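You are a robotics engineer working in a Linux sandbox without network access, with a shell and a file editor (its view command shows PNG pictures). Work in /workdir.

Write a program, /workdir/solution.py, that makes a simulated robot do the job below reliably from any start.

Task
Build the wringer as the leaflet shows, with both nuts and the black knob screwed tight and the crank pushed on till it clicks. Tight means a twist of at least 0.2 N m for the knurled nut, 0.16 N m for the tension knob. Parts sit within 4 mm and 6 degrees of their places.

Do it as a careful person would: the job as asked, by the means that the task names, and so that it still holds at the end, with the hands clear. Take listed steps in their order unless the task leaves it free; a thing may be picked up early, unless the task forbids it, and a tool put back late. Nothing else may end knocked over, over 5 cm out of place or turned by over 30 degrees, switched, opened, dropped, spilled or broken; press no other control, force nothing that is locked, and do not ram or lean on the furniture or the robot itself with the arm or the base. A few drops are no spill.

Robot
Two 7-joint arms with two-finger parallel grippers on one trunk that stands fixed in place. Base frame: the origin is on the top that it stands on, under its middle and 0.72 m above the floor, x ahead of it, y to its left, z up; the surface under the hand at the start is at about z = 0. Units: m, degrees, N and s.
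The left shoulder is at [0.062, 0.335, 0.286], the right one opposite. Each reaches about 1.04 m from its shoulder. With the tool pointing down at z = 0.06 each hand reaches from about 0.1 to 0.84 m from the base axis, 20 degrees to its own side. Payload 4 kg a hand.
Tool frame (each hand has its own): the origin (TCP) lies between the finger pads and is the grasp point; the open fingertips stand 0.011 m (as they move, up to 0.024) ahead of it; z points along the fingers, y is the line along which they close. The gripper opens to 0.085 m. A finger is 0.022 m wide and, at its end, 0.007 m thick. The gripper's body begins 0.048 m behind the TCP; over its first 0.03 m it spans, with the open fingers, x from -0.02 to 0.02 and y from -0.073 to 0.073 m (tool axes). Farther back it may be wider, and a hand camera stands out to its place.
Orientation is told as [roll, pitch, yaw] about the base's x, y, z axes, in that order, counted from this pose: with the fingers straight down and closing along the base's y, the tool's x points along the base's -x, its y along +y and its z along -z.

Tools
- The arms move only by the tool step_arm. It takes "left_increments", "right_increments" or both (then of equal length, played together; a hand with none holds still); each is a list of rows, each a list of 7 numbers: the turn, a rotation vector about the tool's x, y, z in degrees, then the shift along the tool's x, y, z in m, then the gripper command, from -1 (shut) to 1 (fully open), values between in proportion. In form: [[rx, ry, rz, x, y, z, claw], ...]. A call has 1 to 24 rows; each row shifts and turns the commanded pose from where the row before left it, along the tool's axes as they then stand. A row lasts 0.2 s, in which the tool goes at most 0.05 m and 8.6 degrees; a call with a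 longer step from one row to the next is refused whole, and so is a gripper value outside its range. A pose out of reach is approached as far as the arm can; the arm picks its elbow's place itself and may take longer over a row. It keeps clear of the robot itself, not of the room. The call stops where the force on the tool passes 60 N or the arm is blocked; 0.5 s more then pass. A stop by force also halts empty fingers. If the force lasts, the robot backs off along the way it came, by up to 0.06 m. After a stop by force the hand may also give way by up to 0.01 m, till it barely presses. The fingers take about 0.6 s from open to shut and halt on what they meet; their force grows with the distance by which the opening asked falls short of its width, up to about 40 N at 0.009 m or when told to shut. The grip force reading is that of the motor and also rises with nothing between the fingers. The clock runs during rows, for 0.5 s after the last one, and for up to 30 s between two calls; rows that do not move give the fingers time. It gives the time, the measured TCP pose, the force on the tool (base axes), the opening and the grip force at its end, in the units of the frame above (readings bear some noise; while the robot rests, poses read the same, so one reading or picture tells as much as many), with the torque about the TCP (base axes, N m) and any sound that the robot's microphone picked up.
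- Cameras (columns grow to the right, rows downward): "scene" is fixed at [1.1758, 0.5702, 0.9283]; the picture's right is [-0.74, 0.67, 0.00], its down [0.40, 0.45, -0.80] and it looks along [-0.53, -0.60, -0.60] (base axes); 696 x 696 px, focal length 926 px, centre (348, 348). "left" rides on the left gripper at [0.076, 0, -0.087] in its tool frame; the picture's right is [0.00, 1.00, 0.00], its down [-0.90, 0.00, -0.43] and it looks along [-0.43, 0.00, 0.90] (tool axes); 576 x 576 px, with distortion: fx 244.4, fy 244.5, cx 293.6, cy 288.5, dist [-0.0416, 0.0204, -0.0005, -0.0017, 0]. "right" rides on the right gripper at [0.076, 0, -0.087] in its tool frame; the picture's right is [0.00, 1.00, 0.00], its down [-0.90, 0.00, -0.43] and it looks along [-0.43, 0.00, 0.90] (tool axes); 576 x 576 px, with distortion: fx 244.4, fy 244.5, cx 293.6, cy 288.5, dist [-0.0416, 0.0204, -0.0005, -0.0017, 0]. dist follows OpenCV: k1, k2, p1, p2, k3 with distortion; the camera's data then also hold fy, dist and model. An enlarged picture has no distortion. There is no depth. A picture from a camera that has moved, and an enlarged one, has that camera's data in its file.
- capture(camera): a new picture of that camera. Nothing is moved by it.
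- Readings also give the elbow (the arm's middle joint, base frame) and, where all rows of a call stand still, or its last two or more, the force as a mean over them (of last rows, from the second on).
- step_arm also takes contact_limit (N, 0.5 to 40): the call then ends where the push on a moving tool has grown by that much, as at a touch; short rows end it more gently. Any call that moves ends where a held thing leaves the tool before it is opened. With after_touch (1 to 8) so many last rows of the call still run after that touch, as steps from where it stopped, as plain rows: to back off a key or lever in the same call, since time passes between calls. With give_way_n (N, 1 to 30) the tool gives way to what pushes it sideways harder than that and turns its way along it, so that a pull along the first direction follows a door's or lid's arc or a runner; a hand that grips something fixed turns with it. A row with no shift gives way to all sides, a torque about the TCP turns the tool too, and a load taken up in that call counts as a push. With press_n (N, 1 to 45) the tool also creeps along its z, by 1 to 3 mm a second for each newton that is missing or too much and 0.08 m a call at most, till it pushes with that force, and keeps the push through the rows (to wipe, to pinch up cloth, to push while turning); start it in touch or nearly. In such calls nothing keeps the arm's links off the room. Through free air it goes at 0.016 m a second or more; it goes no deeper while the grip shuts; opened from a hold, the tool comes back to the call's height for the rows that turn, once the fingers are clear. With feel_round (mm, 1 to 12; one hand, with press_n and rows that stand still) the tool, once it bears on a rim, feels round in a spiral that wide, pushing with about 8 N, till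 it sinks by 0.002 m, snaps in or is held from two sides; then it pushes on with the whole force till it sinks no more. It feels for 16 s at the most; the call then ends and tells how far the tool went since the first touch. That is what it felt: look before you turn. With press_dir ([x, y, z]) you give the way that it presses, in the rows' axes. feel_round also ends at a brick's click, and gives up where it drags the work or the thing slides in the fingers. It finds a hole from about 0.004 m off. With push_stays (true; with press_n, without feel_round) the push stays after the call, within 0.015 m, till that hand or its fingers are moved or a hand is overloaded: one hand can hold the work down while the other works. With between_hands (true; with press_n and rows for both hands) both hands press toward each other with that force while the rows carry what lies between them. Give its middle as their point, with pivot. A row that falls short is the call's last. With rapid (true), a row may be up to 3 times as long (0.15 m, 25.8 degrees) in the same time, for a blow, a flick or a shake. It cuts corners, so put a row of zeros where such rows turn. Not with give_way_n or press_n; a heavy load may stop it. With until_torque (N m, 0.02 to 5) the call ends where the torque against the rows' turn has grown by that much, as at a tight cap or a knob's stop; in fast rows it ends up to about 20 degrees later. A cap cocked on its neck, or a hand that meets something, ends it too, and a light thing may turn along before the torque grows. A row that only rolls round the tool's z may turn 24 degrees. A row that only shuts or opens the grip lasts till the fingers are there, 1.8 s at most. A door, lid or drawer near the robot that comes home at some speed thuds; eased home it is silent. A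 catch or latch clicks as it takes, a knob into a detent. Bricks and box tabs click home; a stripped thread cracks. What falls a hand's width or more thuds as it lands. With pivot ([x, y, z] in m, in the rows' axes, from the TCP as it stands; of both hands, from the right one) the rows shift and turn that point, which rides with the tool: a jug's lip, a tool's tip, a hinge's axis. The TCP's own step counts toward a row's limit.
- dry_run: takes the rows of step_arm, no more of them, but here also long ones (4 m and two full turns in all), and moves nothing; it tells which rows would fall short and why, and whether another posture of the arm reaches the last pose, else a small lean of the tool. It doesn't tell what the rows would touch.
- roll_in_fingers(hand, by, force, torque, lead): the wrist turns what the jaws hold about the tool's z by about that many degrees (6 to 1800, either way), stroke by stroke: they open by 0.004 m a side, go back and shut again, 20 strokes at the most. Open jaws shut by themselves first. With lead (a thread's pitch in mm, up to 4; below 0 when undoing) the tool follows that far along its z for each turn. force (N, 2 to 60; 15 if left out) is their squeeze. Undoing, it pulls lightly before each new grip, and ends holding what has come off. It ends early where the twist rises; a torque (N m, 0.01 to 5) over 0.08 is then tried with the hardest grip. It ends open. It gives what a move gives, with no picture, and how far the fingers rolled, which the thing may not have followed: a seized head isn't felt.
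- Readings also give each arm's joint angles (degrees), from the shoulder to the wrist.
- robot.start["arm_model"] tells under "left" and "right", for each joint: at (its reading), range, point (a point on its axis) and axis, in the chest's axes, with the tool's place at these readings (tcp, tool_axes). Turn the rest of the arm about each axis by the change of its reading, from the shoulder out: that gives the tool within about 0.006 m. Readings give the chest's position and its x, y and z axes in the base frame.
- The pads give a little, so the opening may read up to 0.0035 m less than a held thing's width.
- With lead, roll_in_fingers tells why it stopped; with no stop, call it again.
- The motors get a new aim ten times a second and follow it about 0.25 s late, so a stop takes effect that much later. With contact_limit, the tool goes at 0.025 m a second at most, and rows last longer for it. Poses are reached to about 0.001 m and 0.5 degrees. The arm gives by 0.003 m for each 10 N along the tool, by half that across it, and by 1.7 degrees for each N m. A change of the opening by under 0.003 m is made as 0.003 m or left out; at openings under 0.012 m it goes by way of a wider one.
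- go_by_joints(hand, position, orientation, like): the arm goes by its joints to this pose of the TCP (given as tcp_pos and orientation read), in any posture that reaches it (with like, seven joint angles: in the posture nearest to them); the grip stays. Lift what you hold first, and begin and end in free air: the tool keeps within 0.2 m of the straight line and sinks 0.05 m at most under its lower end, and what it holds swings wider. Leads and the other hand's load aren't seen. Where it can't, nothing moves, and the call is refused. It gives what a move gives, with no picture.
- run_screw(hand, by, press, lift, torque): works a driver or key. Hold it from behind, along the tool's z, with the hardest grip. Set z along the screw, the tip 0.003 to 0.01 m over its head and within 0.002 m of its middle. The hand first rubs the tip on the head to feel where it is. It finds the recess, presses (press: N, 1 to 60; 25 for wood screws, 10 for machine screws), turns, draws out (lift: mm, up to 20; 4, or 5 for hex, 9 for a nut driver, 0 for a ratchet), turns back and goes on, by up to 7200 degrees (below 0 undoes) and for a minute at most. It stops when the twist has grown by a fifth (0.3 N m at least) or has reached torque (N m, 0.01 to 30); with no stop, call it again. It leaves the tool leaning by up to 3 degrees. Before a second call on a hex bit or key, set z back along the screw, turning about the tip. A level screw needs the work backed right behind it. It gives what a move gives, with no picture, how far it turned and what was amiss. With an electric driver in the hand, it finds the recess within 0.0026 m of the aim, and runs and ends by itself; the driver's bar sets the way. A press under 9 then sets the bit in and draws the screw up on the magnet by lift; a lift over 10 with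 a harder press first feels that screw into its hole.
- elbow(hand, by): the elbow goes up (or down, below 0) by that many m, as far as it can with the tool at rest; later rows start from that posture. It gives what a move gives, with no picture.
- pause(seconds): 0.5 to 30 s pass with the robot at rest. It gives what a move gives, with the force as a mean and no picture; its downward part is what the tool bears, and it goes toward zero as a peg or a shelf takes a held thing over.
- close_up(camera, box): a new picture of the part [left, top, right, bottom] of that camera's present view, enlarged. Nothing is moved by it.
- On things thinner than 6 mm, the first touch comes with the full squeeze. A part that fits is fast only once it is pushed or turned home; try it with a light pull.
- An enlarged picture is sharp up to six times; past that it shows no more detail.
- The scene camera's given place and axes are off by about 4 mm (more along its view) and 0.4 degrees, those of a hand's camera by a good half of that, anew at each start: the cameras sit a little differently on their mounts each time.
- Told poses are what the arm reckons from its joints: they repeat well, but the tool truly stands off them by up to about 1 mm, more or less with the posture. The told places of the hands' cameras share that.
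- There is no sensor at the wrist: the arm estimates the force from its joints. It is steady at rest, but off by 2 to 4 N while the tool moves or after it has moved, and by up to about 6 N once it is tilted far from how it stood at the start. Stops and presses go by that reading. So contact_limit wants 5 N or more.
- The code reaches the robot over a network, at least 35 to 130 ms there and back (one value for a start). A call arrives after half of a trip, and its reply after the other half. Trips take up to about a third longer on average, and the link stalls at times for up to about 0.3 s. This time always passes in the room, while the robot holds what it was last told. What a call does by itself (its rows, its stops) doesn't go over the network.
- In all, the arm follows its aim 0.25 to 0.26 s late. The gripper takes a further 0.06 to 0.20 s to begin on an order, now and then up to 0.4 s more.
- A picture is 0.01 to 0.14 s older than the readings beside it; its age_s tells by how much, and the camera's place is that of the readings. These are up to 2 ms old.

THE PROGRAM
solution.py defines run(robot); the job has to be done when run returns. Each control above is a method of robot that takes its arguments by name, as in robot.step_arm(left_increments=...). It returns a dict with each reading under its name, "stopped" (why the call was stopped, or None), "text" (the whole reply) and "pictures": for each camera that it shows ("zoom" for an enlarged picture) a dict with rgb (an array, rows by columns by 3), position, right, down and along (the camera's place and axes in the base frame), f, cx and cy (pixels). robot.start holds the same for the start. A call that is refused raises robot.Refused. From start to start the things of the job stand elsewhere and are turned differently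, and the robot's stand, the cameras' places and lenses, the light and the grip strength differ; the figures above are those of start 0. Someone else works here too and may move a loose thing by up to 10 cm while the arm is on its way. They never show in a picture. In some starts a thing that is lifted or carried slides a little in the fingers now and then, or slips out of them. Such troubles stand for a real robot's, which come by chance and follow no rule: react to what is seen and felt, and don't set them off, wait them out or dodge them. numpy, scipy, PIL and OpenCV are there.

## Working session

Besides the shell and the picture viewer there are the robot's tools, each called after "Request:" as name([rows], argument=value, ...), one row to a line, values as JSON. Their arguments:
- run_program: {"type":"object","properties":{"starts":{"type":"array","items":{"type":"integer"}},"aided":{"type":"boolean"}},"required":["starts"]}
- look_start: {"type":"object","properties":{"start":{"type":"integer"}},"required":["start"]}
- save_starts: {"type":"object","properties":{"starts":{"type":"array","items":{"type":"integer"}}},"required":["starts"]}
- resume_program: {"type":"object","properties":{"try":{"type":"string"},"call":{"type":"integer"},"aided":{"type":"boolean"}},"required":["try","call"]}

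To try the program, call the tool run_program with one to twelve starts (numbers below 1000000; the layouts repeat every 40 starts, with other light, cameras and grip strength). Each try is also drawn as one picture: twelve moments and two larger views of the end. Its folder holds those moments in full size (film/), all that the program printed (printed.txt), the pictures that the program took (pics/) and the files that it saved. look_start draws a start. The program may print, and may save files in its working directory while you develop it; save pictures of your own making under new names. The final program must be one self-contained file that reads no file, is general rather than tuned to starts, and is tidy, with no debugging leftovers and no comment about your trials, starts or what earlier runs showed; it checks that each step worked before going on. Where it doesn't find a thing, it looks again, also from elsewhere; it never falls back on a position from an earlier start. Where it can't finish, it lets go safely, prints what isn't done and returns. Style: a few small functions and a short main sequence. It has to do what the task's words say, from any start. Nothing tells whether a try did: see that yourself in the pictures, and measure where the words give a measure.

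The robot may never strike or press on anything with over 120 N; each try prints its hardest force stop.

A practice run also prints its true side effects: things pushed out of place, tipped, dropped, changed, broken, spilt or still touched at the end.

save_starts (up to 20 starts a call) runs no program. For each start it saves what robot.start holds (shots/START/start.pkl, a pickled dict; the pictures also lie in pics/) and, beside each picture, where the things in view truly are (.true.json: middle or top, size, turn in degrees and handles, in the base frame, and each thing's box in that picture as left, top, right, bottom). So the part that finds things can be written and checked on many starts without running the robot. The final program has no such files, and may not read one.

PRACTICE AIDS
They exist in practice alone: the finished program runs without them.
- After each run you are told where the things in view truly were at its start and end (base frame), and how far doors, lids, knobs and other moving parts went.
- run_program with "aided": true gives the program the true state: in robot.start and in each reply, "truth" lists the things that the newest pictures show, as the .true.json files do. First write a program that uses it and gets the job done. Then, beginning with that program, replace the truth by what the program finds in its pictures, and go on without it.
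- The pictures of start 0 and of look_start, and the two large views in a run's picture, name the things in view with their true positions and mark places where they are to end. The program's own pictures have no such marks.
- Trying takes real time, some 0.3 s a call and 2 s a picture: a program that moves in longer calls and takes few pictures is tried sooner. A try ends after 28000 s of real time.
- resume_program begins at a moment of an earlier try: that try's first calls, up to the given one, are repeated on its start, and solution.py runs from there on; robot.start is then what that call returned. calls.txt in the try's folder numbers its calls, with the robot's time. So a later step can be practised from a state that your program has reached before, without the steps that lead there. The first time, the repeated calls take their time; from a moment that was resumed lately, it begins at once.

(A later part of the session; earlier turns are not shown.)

Request:
run_program(starts=[18,22,32,36,37,39,3,5,9,35], aided=true)

```text
start 18: the program ran to its end; ended at 1379 s after 495 calls; force stops 0; side effects: none; picture: runs/023_start18/film.png
truly, at the start (base frame, m): drip pan middle [0.481, 0.107, 0.02], turned -179.0 degrees; drive roller middle [0.541, -0.321, 0.03], turned 180.0 degrees; pressure roller middle [0.614, -0.33, 0.03], turned 180.0 degrees; bearing fork middle [0.434, -0.147, 0.039], turned -81.0 degrees; pressure block middle [0.594, -0.084, 0.032], turned 173.0 degrees; rubber buffer middle [0.628, -0.144, 0.017], turned 73.0 degrees; bearing fork middle [0.431, -0.067, 0.039], turned 125.0 degrees; pressure block middle [0.517, -0.071, 0.032], turned 62.0 degrees; rubber buffer middle [0.368, -0.123, 0.017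], turned 142.0 degrees; pressure bar middle [0.485, -0.545, 0.021], turned 180.0 degrees; bridge plate middle [0.513, -0.718, 0.024], turned -168.0 degrees; feed board middle [0.485, -0.623, 0.021], turned 180.0 degrees; knurled nut middle [0.474, 0.042, 0.017], turned -140.0 degrees; knurled nut middle [0.611, -0.012, 0.017], turned -139.0 degrees; tension knob middle [0.627, 0.097, 0.027], turned 109.0 degrees; crank middle [0.361, -0.044, 0.049], turned -180.0 degrees
truly, at the end (base frame, m): drip pan middle [0.401, -0.33, 0.037], turned 90.0 degrees; drive roller middle [0.401, -0.323, 0.094], turned 180.0 degrees; pressure roller middle [0.399, -0.331, 0.135], turned 180.0 degrees; bearing fork middle [0.4, -0.206, 0.109], turned -90.0 degrees; pressure block middle [0.4, -0.456, 0.164], turned 90.0 degrees; rubber buffer middle [0.4, -0.456, 0.171], turned 61.0 degrees; bearing fork middle [0.4, -0.456, 0.109], turned 90.0 degrees; pressure block middle [0.4, -0.206, 0.164], turned 90.0 degrees; rubber buffer middle [0.401, -0.206, 0.171], turned 80.0 degrees; pressure bar middle [0.401, -0.331, 0.183], turned 90.0 degrees; bridge plate middle [0.4, -0.33, 0.206], turned 90.0 degrees; feed board middle [0.461, -0.331, 0.105], turned 90.0 degrees; knurled nut middle [0.423, -0.455, 0.22], turned 147.0 degrees; knurled nut middle [0.377, -0.205, 0.22], turned -166.0 degrees; tension knob middle [0.4, -0.33, 0.212], turned 152.0 degrees; crank middle [0.401, -0.15, 0.065], turned -8.0 degrees

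start 22: the program ran to its end; ended at 1424 s after 516 calls; force stops 0; side effects: none; picture: runs/023_start22/film.png
truly, at the start (base frame, m): drip pan middle [0.344, 0.039, 0.021], turned 152.0 degrees; drive roller middle [0.491, -0.371, 0.03], turned 180.0 degrees; pressure roller middle [0.564, -0.38, 0.03], turned 180.0 degrees; bearing fork middle [0.338, -0.18, 0.039], turned 178.0 degrees; pressure block middle [0.485, -0.16, 0.032], turned -90.0 degrees; rubber buffer middle [0.56, -0.175, 0.017], turned 90.0 degrees; bearing fork middle [0.514, -0.113, 0.039], turned 89.0 degrees; pressure block middle [0.458, -0.11, 0.032], turned 94.0 degrees; rubber buffer middle [0.56, -0.12, 0.017], turned 90.0 degrees; pressure bar middle [0.435, -0.595, 0.021], turned 180.0 degrees; bridge plate middle [0.435, -0.765, 0.024], turned 180.0 degrees; feed board middle [0.435, -0.673, 0.021], turned 180.0 degrees; knurled nut middle [0.606, 0.048, 0.009], turned 26.0 degrees; knurled nut middle [0.572, -0.069, 0.017], turned -140.0 degrees; tension knob middle [0.484, 0.01, 0.027], turned -139.0 degrees; crank middle [0.311, -0.094, 0.049], turned -180.0 degrees
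truly, at the end (base frame, m): drip pan middle [0.351, -0.38, 0.037], turned 90.0 degrees; drive roller middle [0.35, -0.373, 0.094], turned 180.0 degrees; pressure roller middle [0.351, -0.381, 0.135], turned 180.0 degrees; bearing fork middle [0.35, -0.256, 0.109], turned 90.0 degrees; pressure block middle [0.349, -0.506, 0.164], turned -90.0 degrees; rubber buffer middle [0.349, -0.255, 0.171], turned 76.0 degrees; bearing fork middle [0.35, -0.506, 0.109], turned 90.0 degrees; pressure block middle [0.35, -0.256, 0.164], turned 90.0 degrees; rubber buffer middle [0.349, -0.506, 0.171], turned 68.0 degrees; pressure bar middle [0.349, -0.38, 0.183], turned 90.0 degrees; bridge plate middle [0.349, -0.379, 0.206], turned 90.0 degrees; feed board middle [0.411, -0.38, 0.105], turned 90.0 degrees; knurled nut middle [0.327, -0.255, 0.22], turned -3.0 degrees; knurled nut middle [0.373, -0.505, 0.22], turned 143.0 degrees; tension knob middle [0.349, -0.379, 0.212], turned 135.0 degrees; crank middle [0.35, -0.2, 0.065], turned -179.0 degrees
solution.py:1651: UserWarning: Gimbal lock detected. Setting third angle to zero since it is not possible to uniquely determine all angles.
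  P(f'  {name} ({time.process_time()-t:.1f}s)',show(r,*a));return r

start 32: the program ran to its end; ended at 1522 s after 542 calls; force stops 0; side effects: none; picture: runs/023_start32/film.png
truly, at the start (base frame, m): drip pan middle [0.374, 0.098, 0.021], turned 155.0 degrees; drive roller middle [0.491, -0.321, 0.03], turned 180.0 degrees; pressure roller middle [0.564, -0.33, 0.03], turned 180.0 degrees; bearing fork middle [0.38, -0.102, 0.039], turned 121.0 degrees; pressure block middle [0.537, -0.137, 0.032], turned 3.0 degrees; rubber buffer middle [0.336, -0.157, 0.017], turned 84.0 degrees; bearing fork middle [0.4, -0.055, 0.039], turned 90.0 degrees; pressure block middle [0.41, -0.147, 0.032], turned 87.0 degrees; rubber buffer middle [0.539, -0.047, 0.017], turned -142.0 degrees; pressure bar middle [0.435, -0.545, 0.021], turned 180.0 degrees; bridge plate middle [0.435, -0.715, 0.024], turned 180.0 degrees; feed board middle [0.435, -0.623, 0.021], turned 180.0 degrees; knurled nut middle [0.511, 0.042, 0.017], turned -7.0 degrees; knurled nut middle [0.59, 0.072, 0.017], turned 119.0 degrees; tension knob middle [0.486, -0.035, 0.027], turned -32.0 degrees; crank middle [0.311, -0.044, 0.049], turned -180.0 degrees
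truly, at the end (base frame, m): drip pan middle [0.351, -0.33, 0.037], turned 90.0 degrees; drive roller middle [0.35, -0.323, 0.094], turned 180.0 degrees; pressure roller middle [0.351, -0.33, 0.135], turned -180.0 degrees; bearing fork middle [0.35, -0.456, 0.109], turned 90.0 degrees; pressure block middle [0.349, -0.456, 0.164], turned -90.0 degrees; rubber buffer middle [0.349, -0.206, 0.171], turned -18.0 degrees; bearing fork middle [0.35, -0.206, 0.109], turned 90.0 degrees; pressure block middle [0.349, -0.206, 0.164], turned 90.0 degrees; rubber buffer middle [0.349, -0.455, 0.171], turned -136.0 degrees; pressure bar middle [0.349, -0.329, 0.183], turned 90.0 degrees; bridge plate middle [0.351, -0.33, 0.206], turned 90.0 degrees; feed board middle [0.411, -0.329, 0.105], turned 90.0 degrees; knurled nut middle [0.327, -0.205, 0.22], turned -43.0 degrees; knurled nut middle [0.373, -0.455, 0.22], turned 45.0 degrees; tension knob middle [0.351, -0.33, 0.212], turned 151.0 degrees; crank middle [0.351, -0.15, 0.065], turned -1.0 degrees
Trying again: the bar slipped out.

start 36: the program ran to its end; ended at 1345 s after 518 calls; force stops 0; side effects: none; picture: runs/023_start36/film.png
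truly, at the start (base frame, m): drip pan middle [0.435, 0.105, 0.021], turned 180.0 degrees; drive roller middle [0.541, -0.271, 0.03], turned 180.0 degrees; pressure roller middle [0.614, -0.28, 0.03], turned 180.0 degrees; bearing fork middle [0.466, -0.049, 0.039], turned 76.0 degrees; pressure block middle [0.398, -0.086, 0.032], turned 4.0 degrees; rubber buffer middle [0.582, -0.061, 0.017], turned -148.0 degrees; bearing fork middle [0.425, 0.002, 0.039], turned -67.0 degrees; pressure block middle [0.574, -0.006, 0.032], turned 63.0 degrees; rubber buffer middle [0.655, -0.022, 0.013], turned -178.0 degrees; pressure bar middle [0.485, -0.495, 0.021], turned 180.0 degrees; bridge plate middle [0.534, -0.707, 0.02], turned 6.0 degrees; feed board middle [0.485, -0.573, 0.021], turned 180.0 degrees; knurled nut middle [0.564, 0.121, 0.017], turned -167.0 degrees; knurled nut middle [0.627, 0.164, 0.008], turned -172.0 degrees; tension knob middle [0.483, 0.031, 0.026], turned 89.0 degrees; crank middle [0.361, 0.006, 0.049], turned -180.0 degrees
truly, at the end (base frame, m): drip pan middle [0.4, -0.28, 0.037], turned 90.0 degrees; drive roller middle [0.4, -0.273, 0.094], turned 180.0 degrees; pressure roller middle [0.399, -0.282, 0.136], turned 0.0 degrees; bearing fork middle [0.4, -0.155, 0.109], turned 90.0 degrees; pressure block middle [0.4, -0.155, 0.164], turned -90.0 degrees; rubber buffer middle [0.4, -0.405, 0.171], turned -179.0 degrees; bearing fork middle [0.4, -0.406, 0.109], turned -90.0 degrees; pressure block middle [0.4, -0.406, 0.164], turned 90.0 degrees; rubber buffer middle [0.401, -0.155, 0.171], turned 97.0 degrees; pressure bar middle [0.402, -0.281, 0.183], turned 90.0 degrees; bridge plate middle [0.4, -0.279, 0.206], turned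 90.0 degrees; feed board middle [0.461, -0.279, 0.105], turned -90.0 degrees; knurled nut middle [0.423, -0.405, 0.22], turned 115.0 degrees; knurled nut middle [0.377, -0.155, 0.22], turned 107.0 degrees; tension knob middle [0.4, -0.279, 0.212], turned 166.0 degrees; crank middle [0.4, -0.1, 0.065], turned -178.0 degrees
Trying again: there is no way to grip the bridge.

start 37: the program ran to its end; ended at 1411 s after 530 calls; force stops 0; side effects: none; picture: runs/023_start37/film.png
truly, at the start (base frame, m): drip pan middle [0.335, 0.105, 0.021], turned 180.0 degrees; drive roller middle [0.441, -0.271, 0.03], turned 180.0 degrees; pressure roller middle [0.514, -0.28, 0.03], turned 180.0 degrees; bearing fork middle [0.516, -0.093, 0.039], turned 99.0 degrees; pressure block middle [0.426, -0.052, 0.032], turned 91.0 degrees; rubber buffer middle [0.556, -0.052, 0.012], turned -150.0 degrees; bearing fork middle [0.306, -0.018, 0.039], turned 31.0 degrees; pressure block middle [0.43, -0.015, 0.032], turned 90.0 degrees; rubber buffer middle [0.51, -0.037, 0.017], turned -66.0 degrees; pressure bar middle [0.385, -0.495, 0.021], turned 180.0 degrees; bridge plate middle [0.385, -0.665, 0.024], turned 180.0 degrees; feed board middle [0.385, -0.573, 0.021], turned 180.0 degrees; knurled nut middle [0.47, 0.106, 0.017], turned -135.0 degrees; knurled nut middle [0.542, 0.103, 0.017], turned -81.0 degrees; tension knob middle [0.364, 0.01, 0.026], turned -157.0 degrees; crank middle [0.261, 0.006, 0.049], turned -180.0 degrees
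truly, at the end (base frame, m): drip pan middle [0.301, -0.28, 0.037], turned -90.0 degrees; drive roller middle [0.301, -0.273, 0.094], turned 180.0 degrees; pressure roller middle [0.299, -0.282, 0.135], turned -180.0 degrees; bearing fork middle [0.3, -0.406, 0.109], turned 90.0 degrees; pressure block middle [0.301, -0.406, 0.164], turned 90.0 degrees; rubber buffer middle [0.301, -0.156, 0.171], turned -138.0 degrees; bearing fork middle [0.3, -0.156, 0.109], turned 90.0 degrees; pressure block middle [0.301, -0.156, 0.164], turned 90.0 degrees; rubber buffer middle [0.301, -0.406, 0.171], turned -107.0 degrees; pressure bar middle [0.301, -0.282, 0.183], turned 90.0 degrees; bridge plate middle [0.3, -0.28, 0.206], turned 90.0 degrees; feed board middle [0.362, -0.281, 0.105], turned -90.0 degrees; knurled nut middle [0.277, -0.155, 0.22], turned -155.0 degrees; knurled nut middle [0.323, -0.405, 0.22], turned -88.0 degrees; tension knob middle [0.3, -0.28, 0.212], turned 165.0 degrees; crank middle [0.301, -0.1, 0.065], turned -1.0 degrees

start 39: the program ran to its end; ended at 1405 s after 515 calls; force stops 0; side effects: none; picture: runs/023_start39/film.png
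truly, at the start (base frame, m): drip pan middle [0.346, 0.166, 0.019], turned -153.0 degrees; drive roller middle [0.541, -0.271, 0.03], turned 180.0 degrees; pressure roller middle [0.614, -0.28, 0.03], turned 180.0 degrees; bearing fork middle [0.422, -0.003, 0.039], turned 42.0 degrees; pressure block middle [0.458, -0.098, 0.032], turned 129.0 degrees; rubber buffer middle [0.53, -0.032, 0.017], turned 129.0 degrees; bearing fork middle [0.365, -0.072, 0.039], turned 124.0 degrees; pressure block middle [0.591, -0.028, 0.032], turned 108.0 degrees; rubber buffer middle [0.657, -0.053, 0.012], turned -68.0 degrees; pressure bar middle [0.485, -0.495, 0.021], turned 180.0 degrees; bridge plate middle [0.485, -0.665, 0.024], turned 180.0 degrees; feed board middle [0.485, -0.573, 0.021], turned 180.0 degrees; knurled nut middle [0.593, 0.051, 0.017], turned 138.0 degrees; knurled nut middle [0.645, 0.157, 0.012], turned -31.0 degrees; tension knob middle [0.505, 0.111, 0.027], turned -38.0 degrees; crank middle [0.361, 0.006, 0.049], turned -180.0 degrees
truly, at the end (base frame, m): drip pan middle [0.401, -0.28, 0.037], turned 90.0 degrees; drive roller middle [0.401, -0.273, 0.094], turned 180.0 degrees; pressure roller middle [0.399, -0.282, 0.135], turned 0.0 degrees; bearing fork middle [0.4, -0.156, 0.109], turned -90.0 degrees; pressure block middle [0.401, -0.156, 0.164], turned 90.0 degrees; rubber buffer middle [0.4, -0.406, 0.171], turned 73.0 degrees; bearing fork middle [0.4, -0.406, 0.109], turned 90.0 degrees; pressure block middle [0.4, -0.406, 0.164], turned 90.0 degrees; rubber buffer middle [0.401, -0.156, 0.171], turned -99.0 degrees; pressure bar middle [0.402, -0.282, 0.183], turned 90.0 degrees; bridge plate middle [0.401, -0.28, 0.206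], turned 90.0 degrees; feed board middle [0.461, -0.281, 0.105], turned -90.0 degrees; knurled nut middle [0.423, -0.405, 0.22], turned 95.0 degrees; knurled nut middle [0.377, -0.155, 0.22], turned -112.0 degrees; tension knob middle [0.401, -0.28, 0.212], turned 166.0 degrees; crank middle [0.401, -0.1, 0.065], turned -3.0 degrees
Trying again: the fingers did not close on the part.

start 3: the program ran to its end; ended at 1401 s after 512 calls; force stops 0; side effects: none; picture: runs/023_start3/film.png
truly, at the start (base frame, m): drip pan middle [0.385, 0.055, 0.021], turned 180.0 degrees; drive roller middle [0.491, -0.321, 0.03], turned 180.0 degrees; pressure roller middle [0.564, -0.33, 0.03], turned 180.0 degrees; bearing fork middle [0.4, -0.115, 0.039], turned 90.0 degrees; pressure block middle [0.48, -0.12, 0.032], turned 90.0 degrees; rubber buffer middle [0.537, -0.116, 0.017], turned 111.0 degrees; bearing fork middle [0.332, -0.128, 0.039], turned 89.0 degrees; pressure block middle [0.594, -0.073, 0.032], turned 38.0 degrees; rubber buffer middle [0.58, -0.162, 0.017], turned 170.0 degrees; pressure bar middle [0.435, -0.545, 0.021], turned 180.0 degrees; bridge plate middle [0.41, -0.742, 0.024], turned 171.0 degrees; feed board middle [0.435, -0.623, 0.021], turned 180.0 degrees; knurled nut middle [0.609, -0.002, 0.013], turned -87.0 degrees; knurled nut middle [0.537, 0.023, 0.017], turned -79.0 degrees; tension knob middle [0.448, -0.01, 0.026], turned 144.0 degrees; crank middle [0.311, -0.044, 0.049], turned -180.0 degrees
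truly, at the end (base frame, m): drip pan middle [0.351, -0.33, 0.037], turned 90.0 degrees; drive roller middle [0.35, -0.323, 0.094], turned 180.0 degrees; pressure roller middle [0.349, -0.331, 0.135], turned 0.0 degrees; bearing fork middle [0.35, -0.456, 0.109], turned 90.0 degrees; pressure block middle [0.35, -0.456, 0.164], turned 90.0 degrees; rubber buffer middle [0.35, -0.206, 0.171], turned 88.0 degrees; bearing fork middle [0.35, -0.206, 0.109], turned 90.0 degrees; pressure block middle [0.35, -0.206, 0.164], turned 90.0 degrees; rubber buffer middle [0.35, -0.456, 0.171], turned 148.0 degrees; pressure bar middle [0.351, -0.331, 0.183], turned 90.0 degrees; bridge plate middle [0.351, -0.33, 0.206], turned 90.0 degrees; feed board middle [0.411, -0.331, 0.105], turned 90.0 degrees; knurled nut middle [0.327, -0.205, 0.22], turned -64.0 degrees; knurled nut middle [0.373, -0.456, 0.22], turned -168.0 degrees; tension knob middle [0.351, -0.33, 0.212], turned 152.0 degrees; crank middle [0.351, -0.15, 0.065], turned -179.0 degrees

start 5: the program ran to its end; ended at 1727 s after 750 calls; force stops 0; side effects: none; picture: runs/023_start5/film.png
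truly, at the start (base frame, m): drip pan middle [0.435, 0.105, 0.021], turned -180.0 degrees; drive roller middle [0.541, -0.271, 0.03], turned 180.0 degrees; pressure roller middle [0.614, -0.28, 0.03], turned 180.0 degrees; bearing fork middle [0.62, -0.007, 0.039], turned -57.0 degrees; pressure block middle [0.408, -0.025, 0.032], turned -107.0 degrees; rubber buffer middle [0.477, -0.017, 0.017], turned -43.0 degrees; bearing fork middle [0.44, -0.103, 0.039], turned -83.0 degrees; pressure block middle [0.53, -0.015, 0.032], turned 90.0 degrees; rubber buffer middle [0.622, -0.084, 0.017], turned 64.0 degrees; pressure bar middle [0.485, -0.495, 0.021], turned 180.0 degrees; bridge plate middle [0.485, -0.665, 0.024], turned -180.0 degrees; feed board middle [0.485, -0.573, 0.021], turned 180.0 degrees; knurled nut middle [0.461, 0.044, 0.017], turned -52.0 degrees; knurled nut middle [0.66, 0.061, 0.008], turned -18.0 degrees; tension knob middle [0.621, 0.146, 0.027], turned 165.0 degrees; crank middle [0.361, 0.006, 0.049], turned -180.0 degrees
truly, at the end (base frame, m): drip pan middle [0.401, -0.28, 0.037], turned 90.0 degrees; drive roller middle [0.401, -0.273, 0.094], turned 180.0 degrees; pressure roller middle [0.399, -0.282, 0.135], turned 0.0 degrees; bearing fork middle [0.4, -0.156, 0.109], turned -90.0 degrees; pressure block middle [0.401, -0.156, 0.164], turned -90.0 degrees; rubber buffer middle [0.402, -0.156, 0.171], turned -73.0 degrees; bearing fork middle [0.4, -0.406, 0.109], turned -90.0 degrees; pressure block middle [0.4, -0.406, 0.164], turned 90.0 degrees; rubber buffer middle [0.4, -0.406, 0.171], turned 37.0 degrees; pressure bar middle [0.401, -0.28, 0.183], turned 90.0 degrees; bridge plate middle [0.4, -0.28, 0.206],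 turned 90.0 degrees; feed board middle [0.462, -0.28, 0.105], turned -90.0 degrees; knurled nut middle [0.423, -0.405, 0.22], turned -100.0 degrees; knurled nut middle [0.377, -0.155, 0.22], turned -6.0 degrees; tension knob middle [0.4, -0.28, 0.212], turned 165.0 degrees; crank middle [0.401, -0.1, 0.065], turned -178.0 degrees
solution.py:1651: UserWarning: Gimbal lock detected. Setting third angle to zero since it is not possible to uniquely determine all angles.
  P(f'  {name} ({time.process_time()-t:.1f}s)',show(r,*a));return r
Trying again: the drip pan slipped out.
Trying again: the fork slipped out.
Trying again: the fork slipped out.
Trying again: there is no way to grip the fork.
Trying again: the fork slipped out.
Trying again: the right arm fell short.

start 9: the program ran to its end; ended at 1443 s after 560 calls; force stops 0; side effects: none; picture: runs/023_start9/film.png
truly, at the start (base frame, m): drip pan middle [0.351, 0.161, 0.019], turned 6.0 degrees; drive roller middle [0.441, -0.271, 0.03], turned 180.0 degrees; pressure roller middle [0.514, -0.28, 0.03], turned 180.0 degrees; bearing fork middle [0.361, -0.099, 0.039], turned -95.0 degrees; pressure block middle [0.43, -0.07, 0.032], turned 90.0 degrees; rubber buffer middle [0.533, -0.095, 0.017], turned 4.0 degrees; bearing fork middle [0.35, -0.005, 0.039], turned 90.0 degrees; pressure block middle [0.455, -0.026, 0.032], turned -77.0 degrees; rubber buffer middle [0.529, -0.05, 0.017], turned -177.0 degrees; pressure bar middle [0.385, -0.495, 0.021], turned 180.0 degrees; bridge plate middle [0.386, -0.706, 0.021], turned 4.0 degrees; feed board middle [0.385, -0.573, 0.021], turned 180.0 degrees; knurled nut middle [0.33, 0.064, 0.017], turned 137.0 degrees; knurled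 nut middle [0.517, 0.079, 0.017], turned -174.0 degrees; tension knob middle [0.485, 0.128, 0.027], turned -94.0 degrees; crank middle [0.261, 0.006, 0.049], turned -180.0 degrees
truly, at the end (base frame, m): drip pan middle [0.301, -0.28, 0.037], turned -90.0 degrees; drive roller middle [0.301, -0.273, 0.094], turned 180.0 degrees; pressure roller middle [0.3, -0.282, 0.135], turned -180.0 degrees; bearing fork middle [0.3, -0.156, 0.109], turned -90.0 degrees; pressure block middle [0.301, -0.156, 0.164], turned 90.0 degrees; rubber buffer middle [0.301, -0.406, 0.171], turned -58.0 degrees; bearing fork middle [0.3, -0.406, 0.109], turned 90.0 degrees; pressure block middle [0.301, -0.406, 0.164], turned -90.0 degrees; rubber buffer middle [0.301, -0.156, 0.171], turned 154.0 degrees; pressure bar middle [0.302, -0.28, 0.183], turned 90.0 degrees; bridge plate middle [0.299, -0.28, 0.206], turned -90.0 degrees; feed board middle [0.362, -0.28, 0.105], turned -90.0 degrees; knurled nut middle [0.277, -0.155, 0.22], turned 102.0 degrees; knurled nut middle [0.323, -0.405, 0.22], turned 101.0 degrees; tension knob middle [0.299, -0.28, 0.212], turned 45.0 degrees; crank middle [0.301, -0.1, 0.065], turned -175.0 degrees
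solution.py:1651: UserWarning: Gimbal lock detected. Setting third angle to zero since it is not possible to uniquely determine all angles.
  P(f'  {name} ({time.process_time()-t:.1f}s)',show(r,*a));return r
Trying again: the drip pan slipped out.
Trying again: the drip pan is not in its seat.

start 35: the program ran to its end; ended at 1383 s after 516 calls; force stops 0; side effects: none; picture: runs/023_start35/film.png
truly, at the start (base frame, m): drip pan middle [0.388, 0.21, 0.02], turned 147.0 degrees; drive roller middle [0.541, -0.221, 0.03], turned 180.0 degrees; pressure roller middle [0.614, -0.23, 0.03], turned 180.0 degrees; bearing fork middle [0.411, -0.011, 0.039], turned -23.0 degrees; pressure block middle [0.549, -0.025, 0.032], turned 36.0 degrees; rubber buffer middle [0.638, -0.019, 0.017], turned -147.0 degrees; bearing fork middle [0.45, 0.045, 0.039], turned 90.0 degrees; pressure block middle [0.53, 0.035, 0.032], turned 90.0 degrees; rubber buffer middle [0.596, 0.044, 0.017], turned -44.0 degrees; pressure bar middle [0.485, -0.445, 0.021], turned 180.0 degrees; bridge plate middle [0.485, -0.615, 0.024], turned 180.0 degrees; feed board middle [0.485, -0.523, 0.021], turned 180.0 degrees; knurled nut middle [0.62, 0.1, 0.017], turned 127.0 degrees; knurled nut middle [0.66, 0.179, 0.013], turned -87.0 degrees; tension knob middle [0.553, 0.095, 0.036], turned 90.0 degrees; crank middle [0.361, 0.056, 0.049], turned -180.0 degrees
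truly, at the end (base frame, m): drip pan middle [0.4, -0.23, 0.037], turned -90.0 degrees; drive roller middle [0.401, -0.223, 0.094], turned 180.0 degrees; pressure roller middle [0.399, -0.232, 0.135], turned 0.0 degrees; bearing fork middle [0.4, -0.356, 0.109], turned -90.0 degrees; pressure block middle [0.401, -0.106, 0.164], turned 90.0 degrees; rubber buffer middle [0.4, -0.356, 0.171], turned -179.0 degrees; bearing fork middle [0.4, -0.106, 0.109], turned 90.0 degrees; pressure block middle [0.401, -0.356, 0.164], turned 90.0 degrees; rubber buffer middle [0.401, -0.106, 0.171], turned -61.0 degrees; pressure bar middle [0.402, -0.232, 0.183], turned 90.0 degrees; bridge plate middle [0.401, -0.231, 0.206], turned 90.0 degrees; feed board middle [0.462, -0.23, 0.105], turned -90.0 degrees; knurled nut middle [0.423, -0.355, 0.22], turned 58.0 degrees; knurled nut middle [0.377, -0.105, 0.22], turned -154.0 degrees; tension knob middle [0.401, -0.231, 0.212], turned 46.0 degrees; crank middle [0.401, -0.05, 0.065], turned -178.0 degrees
Trying again: the drip pan slipped out.
```

```bash
cd /workdir && ls && ls runs | tail -15 && wc -l src/*.py
```

```text
__pycache__
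dev
pics
runs
shots
solution.py
src
src_bak4
start0
tab.py
022_start23
022_start24
022_start26
022_start27
022_start28
023_start18
023_start22
023_start3
023_start32
023_start35
023_start36
023_start37
023_start39
023_start5
023_start9
   11 src/00_head.py
  155 src/10_geometry.py
   74 src/20_parts.py
   69 src/25_kinds.py
   74 src/30_gripper.py
   89 src/35_leaflet.py
  145 src/40_views.py
  147 src/45_search.py
  177 src/50_arm.py
   99 src/55_bench.py
  174 src/60_plan.py
  397 src/70_job.py
 1611 total
```

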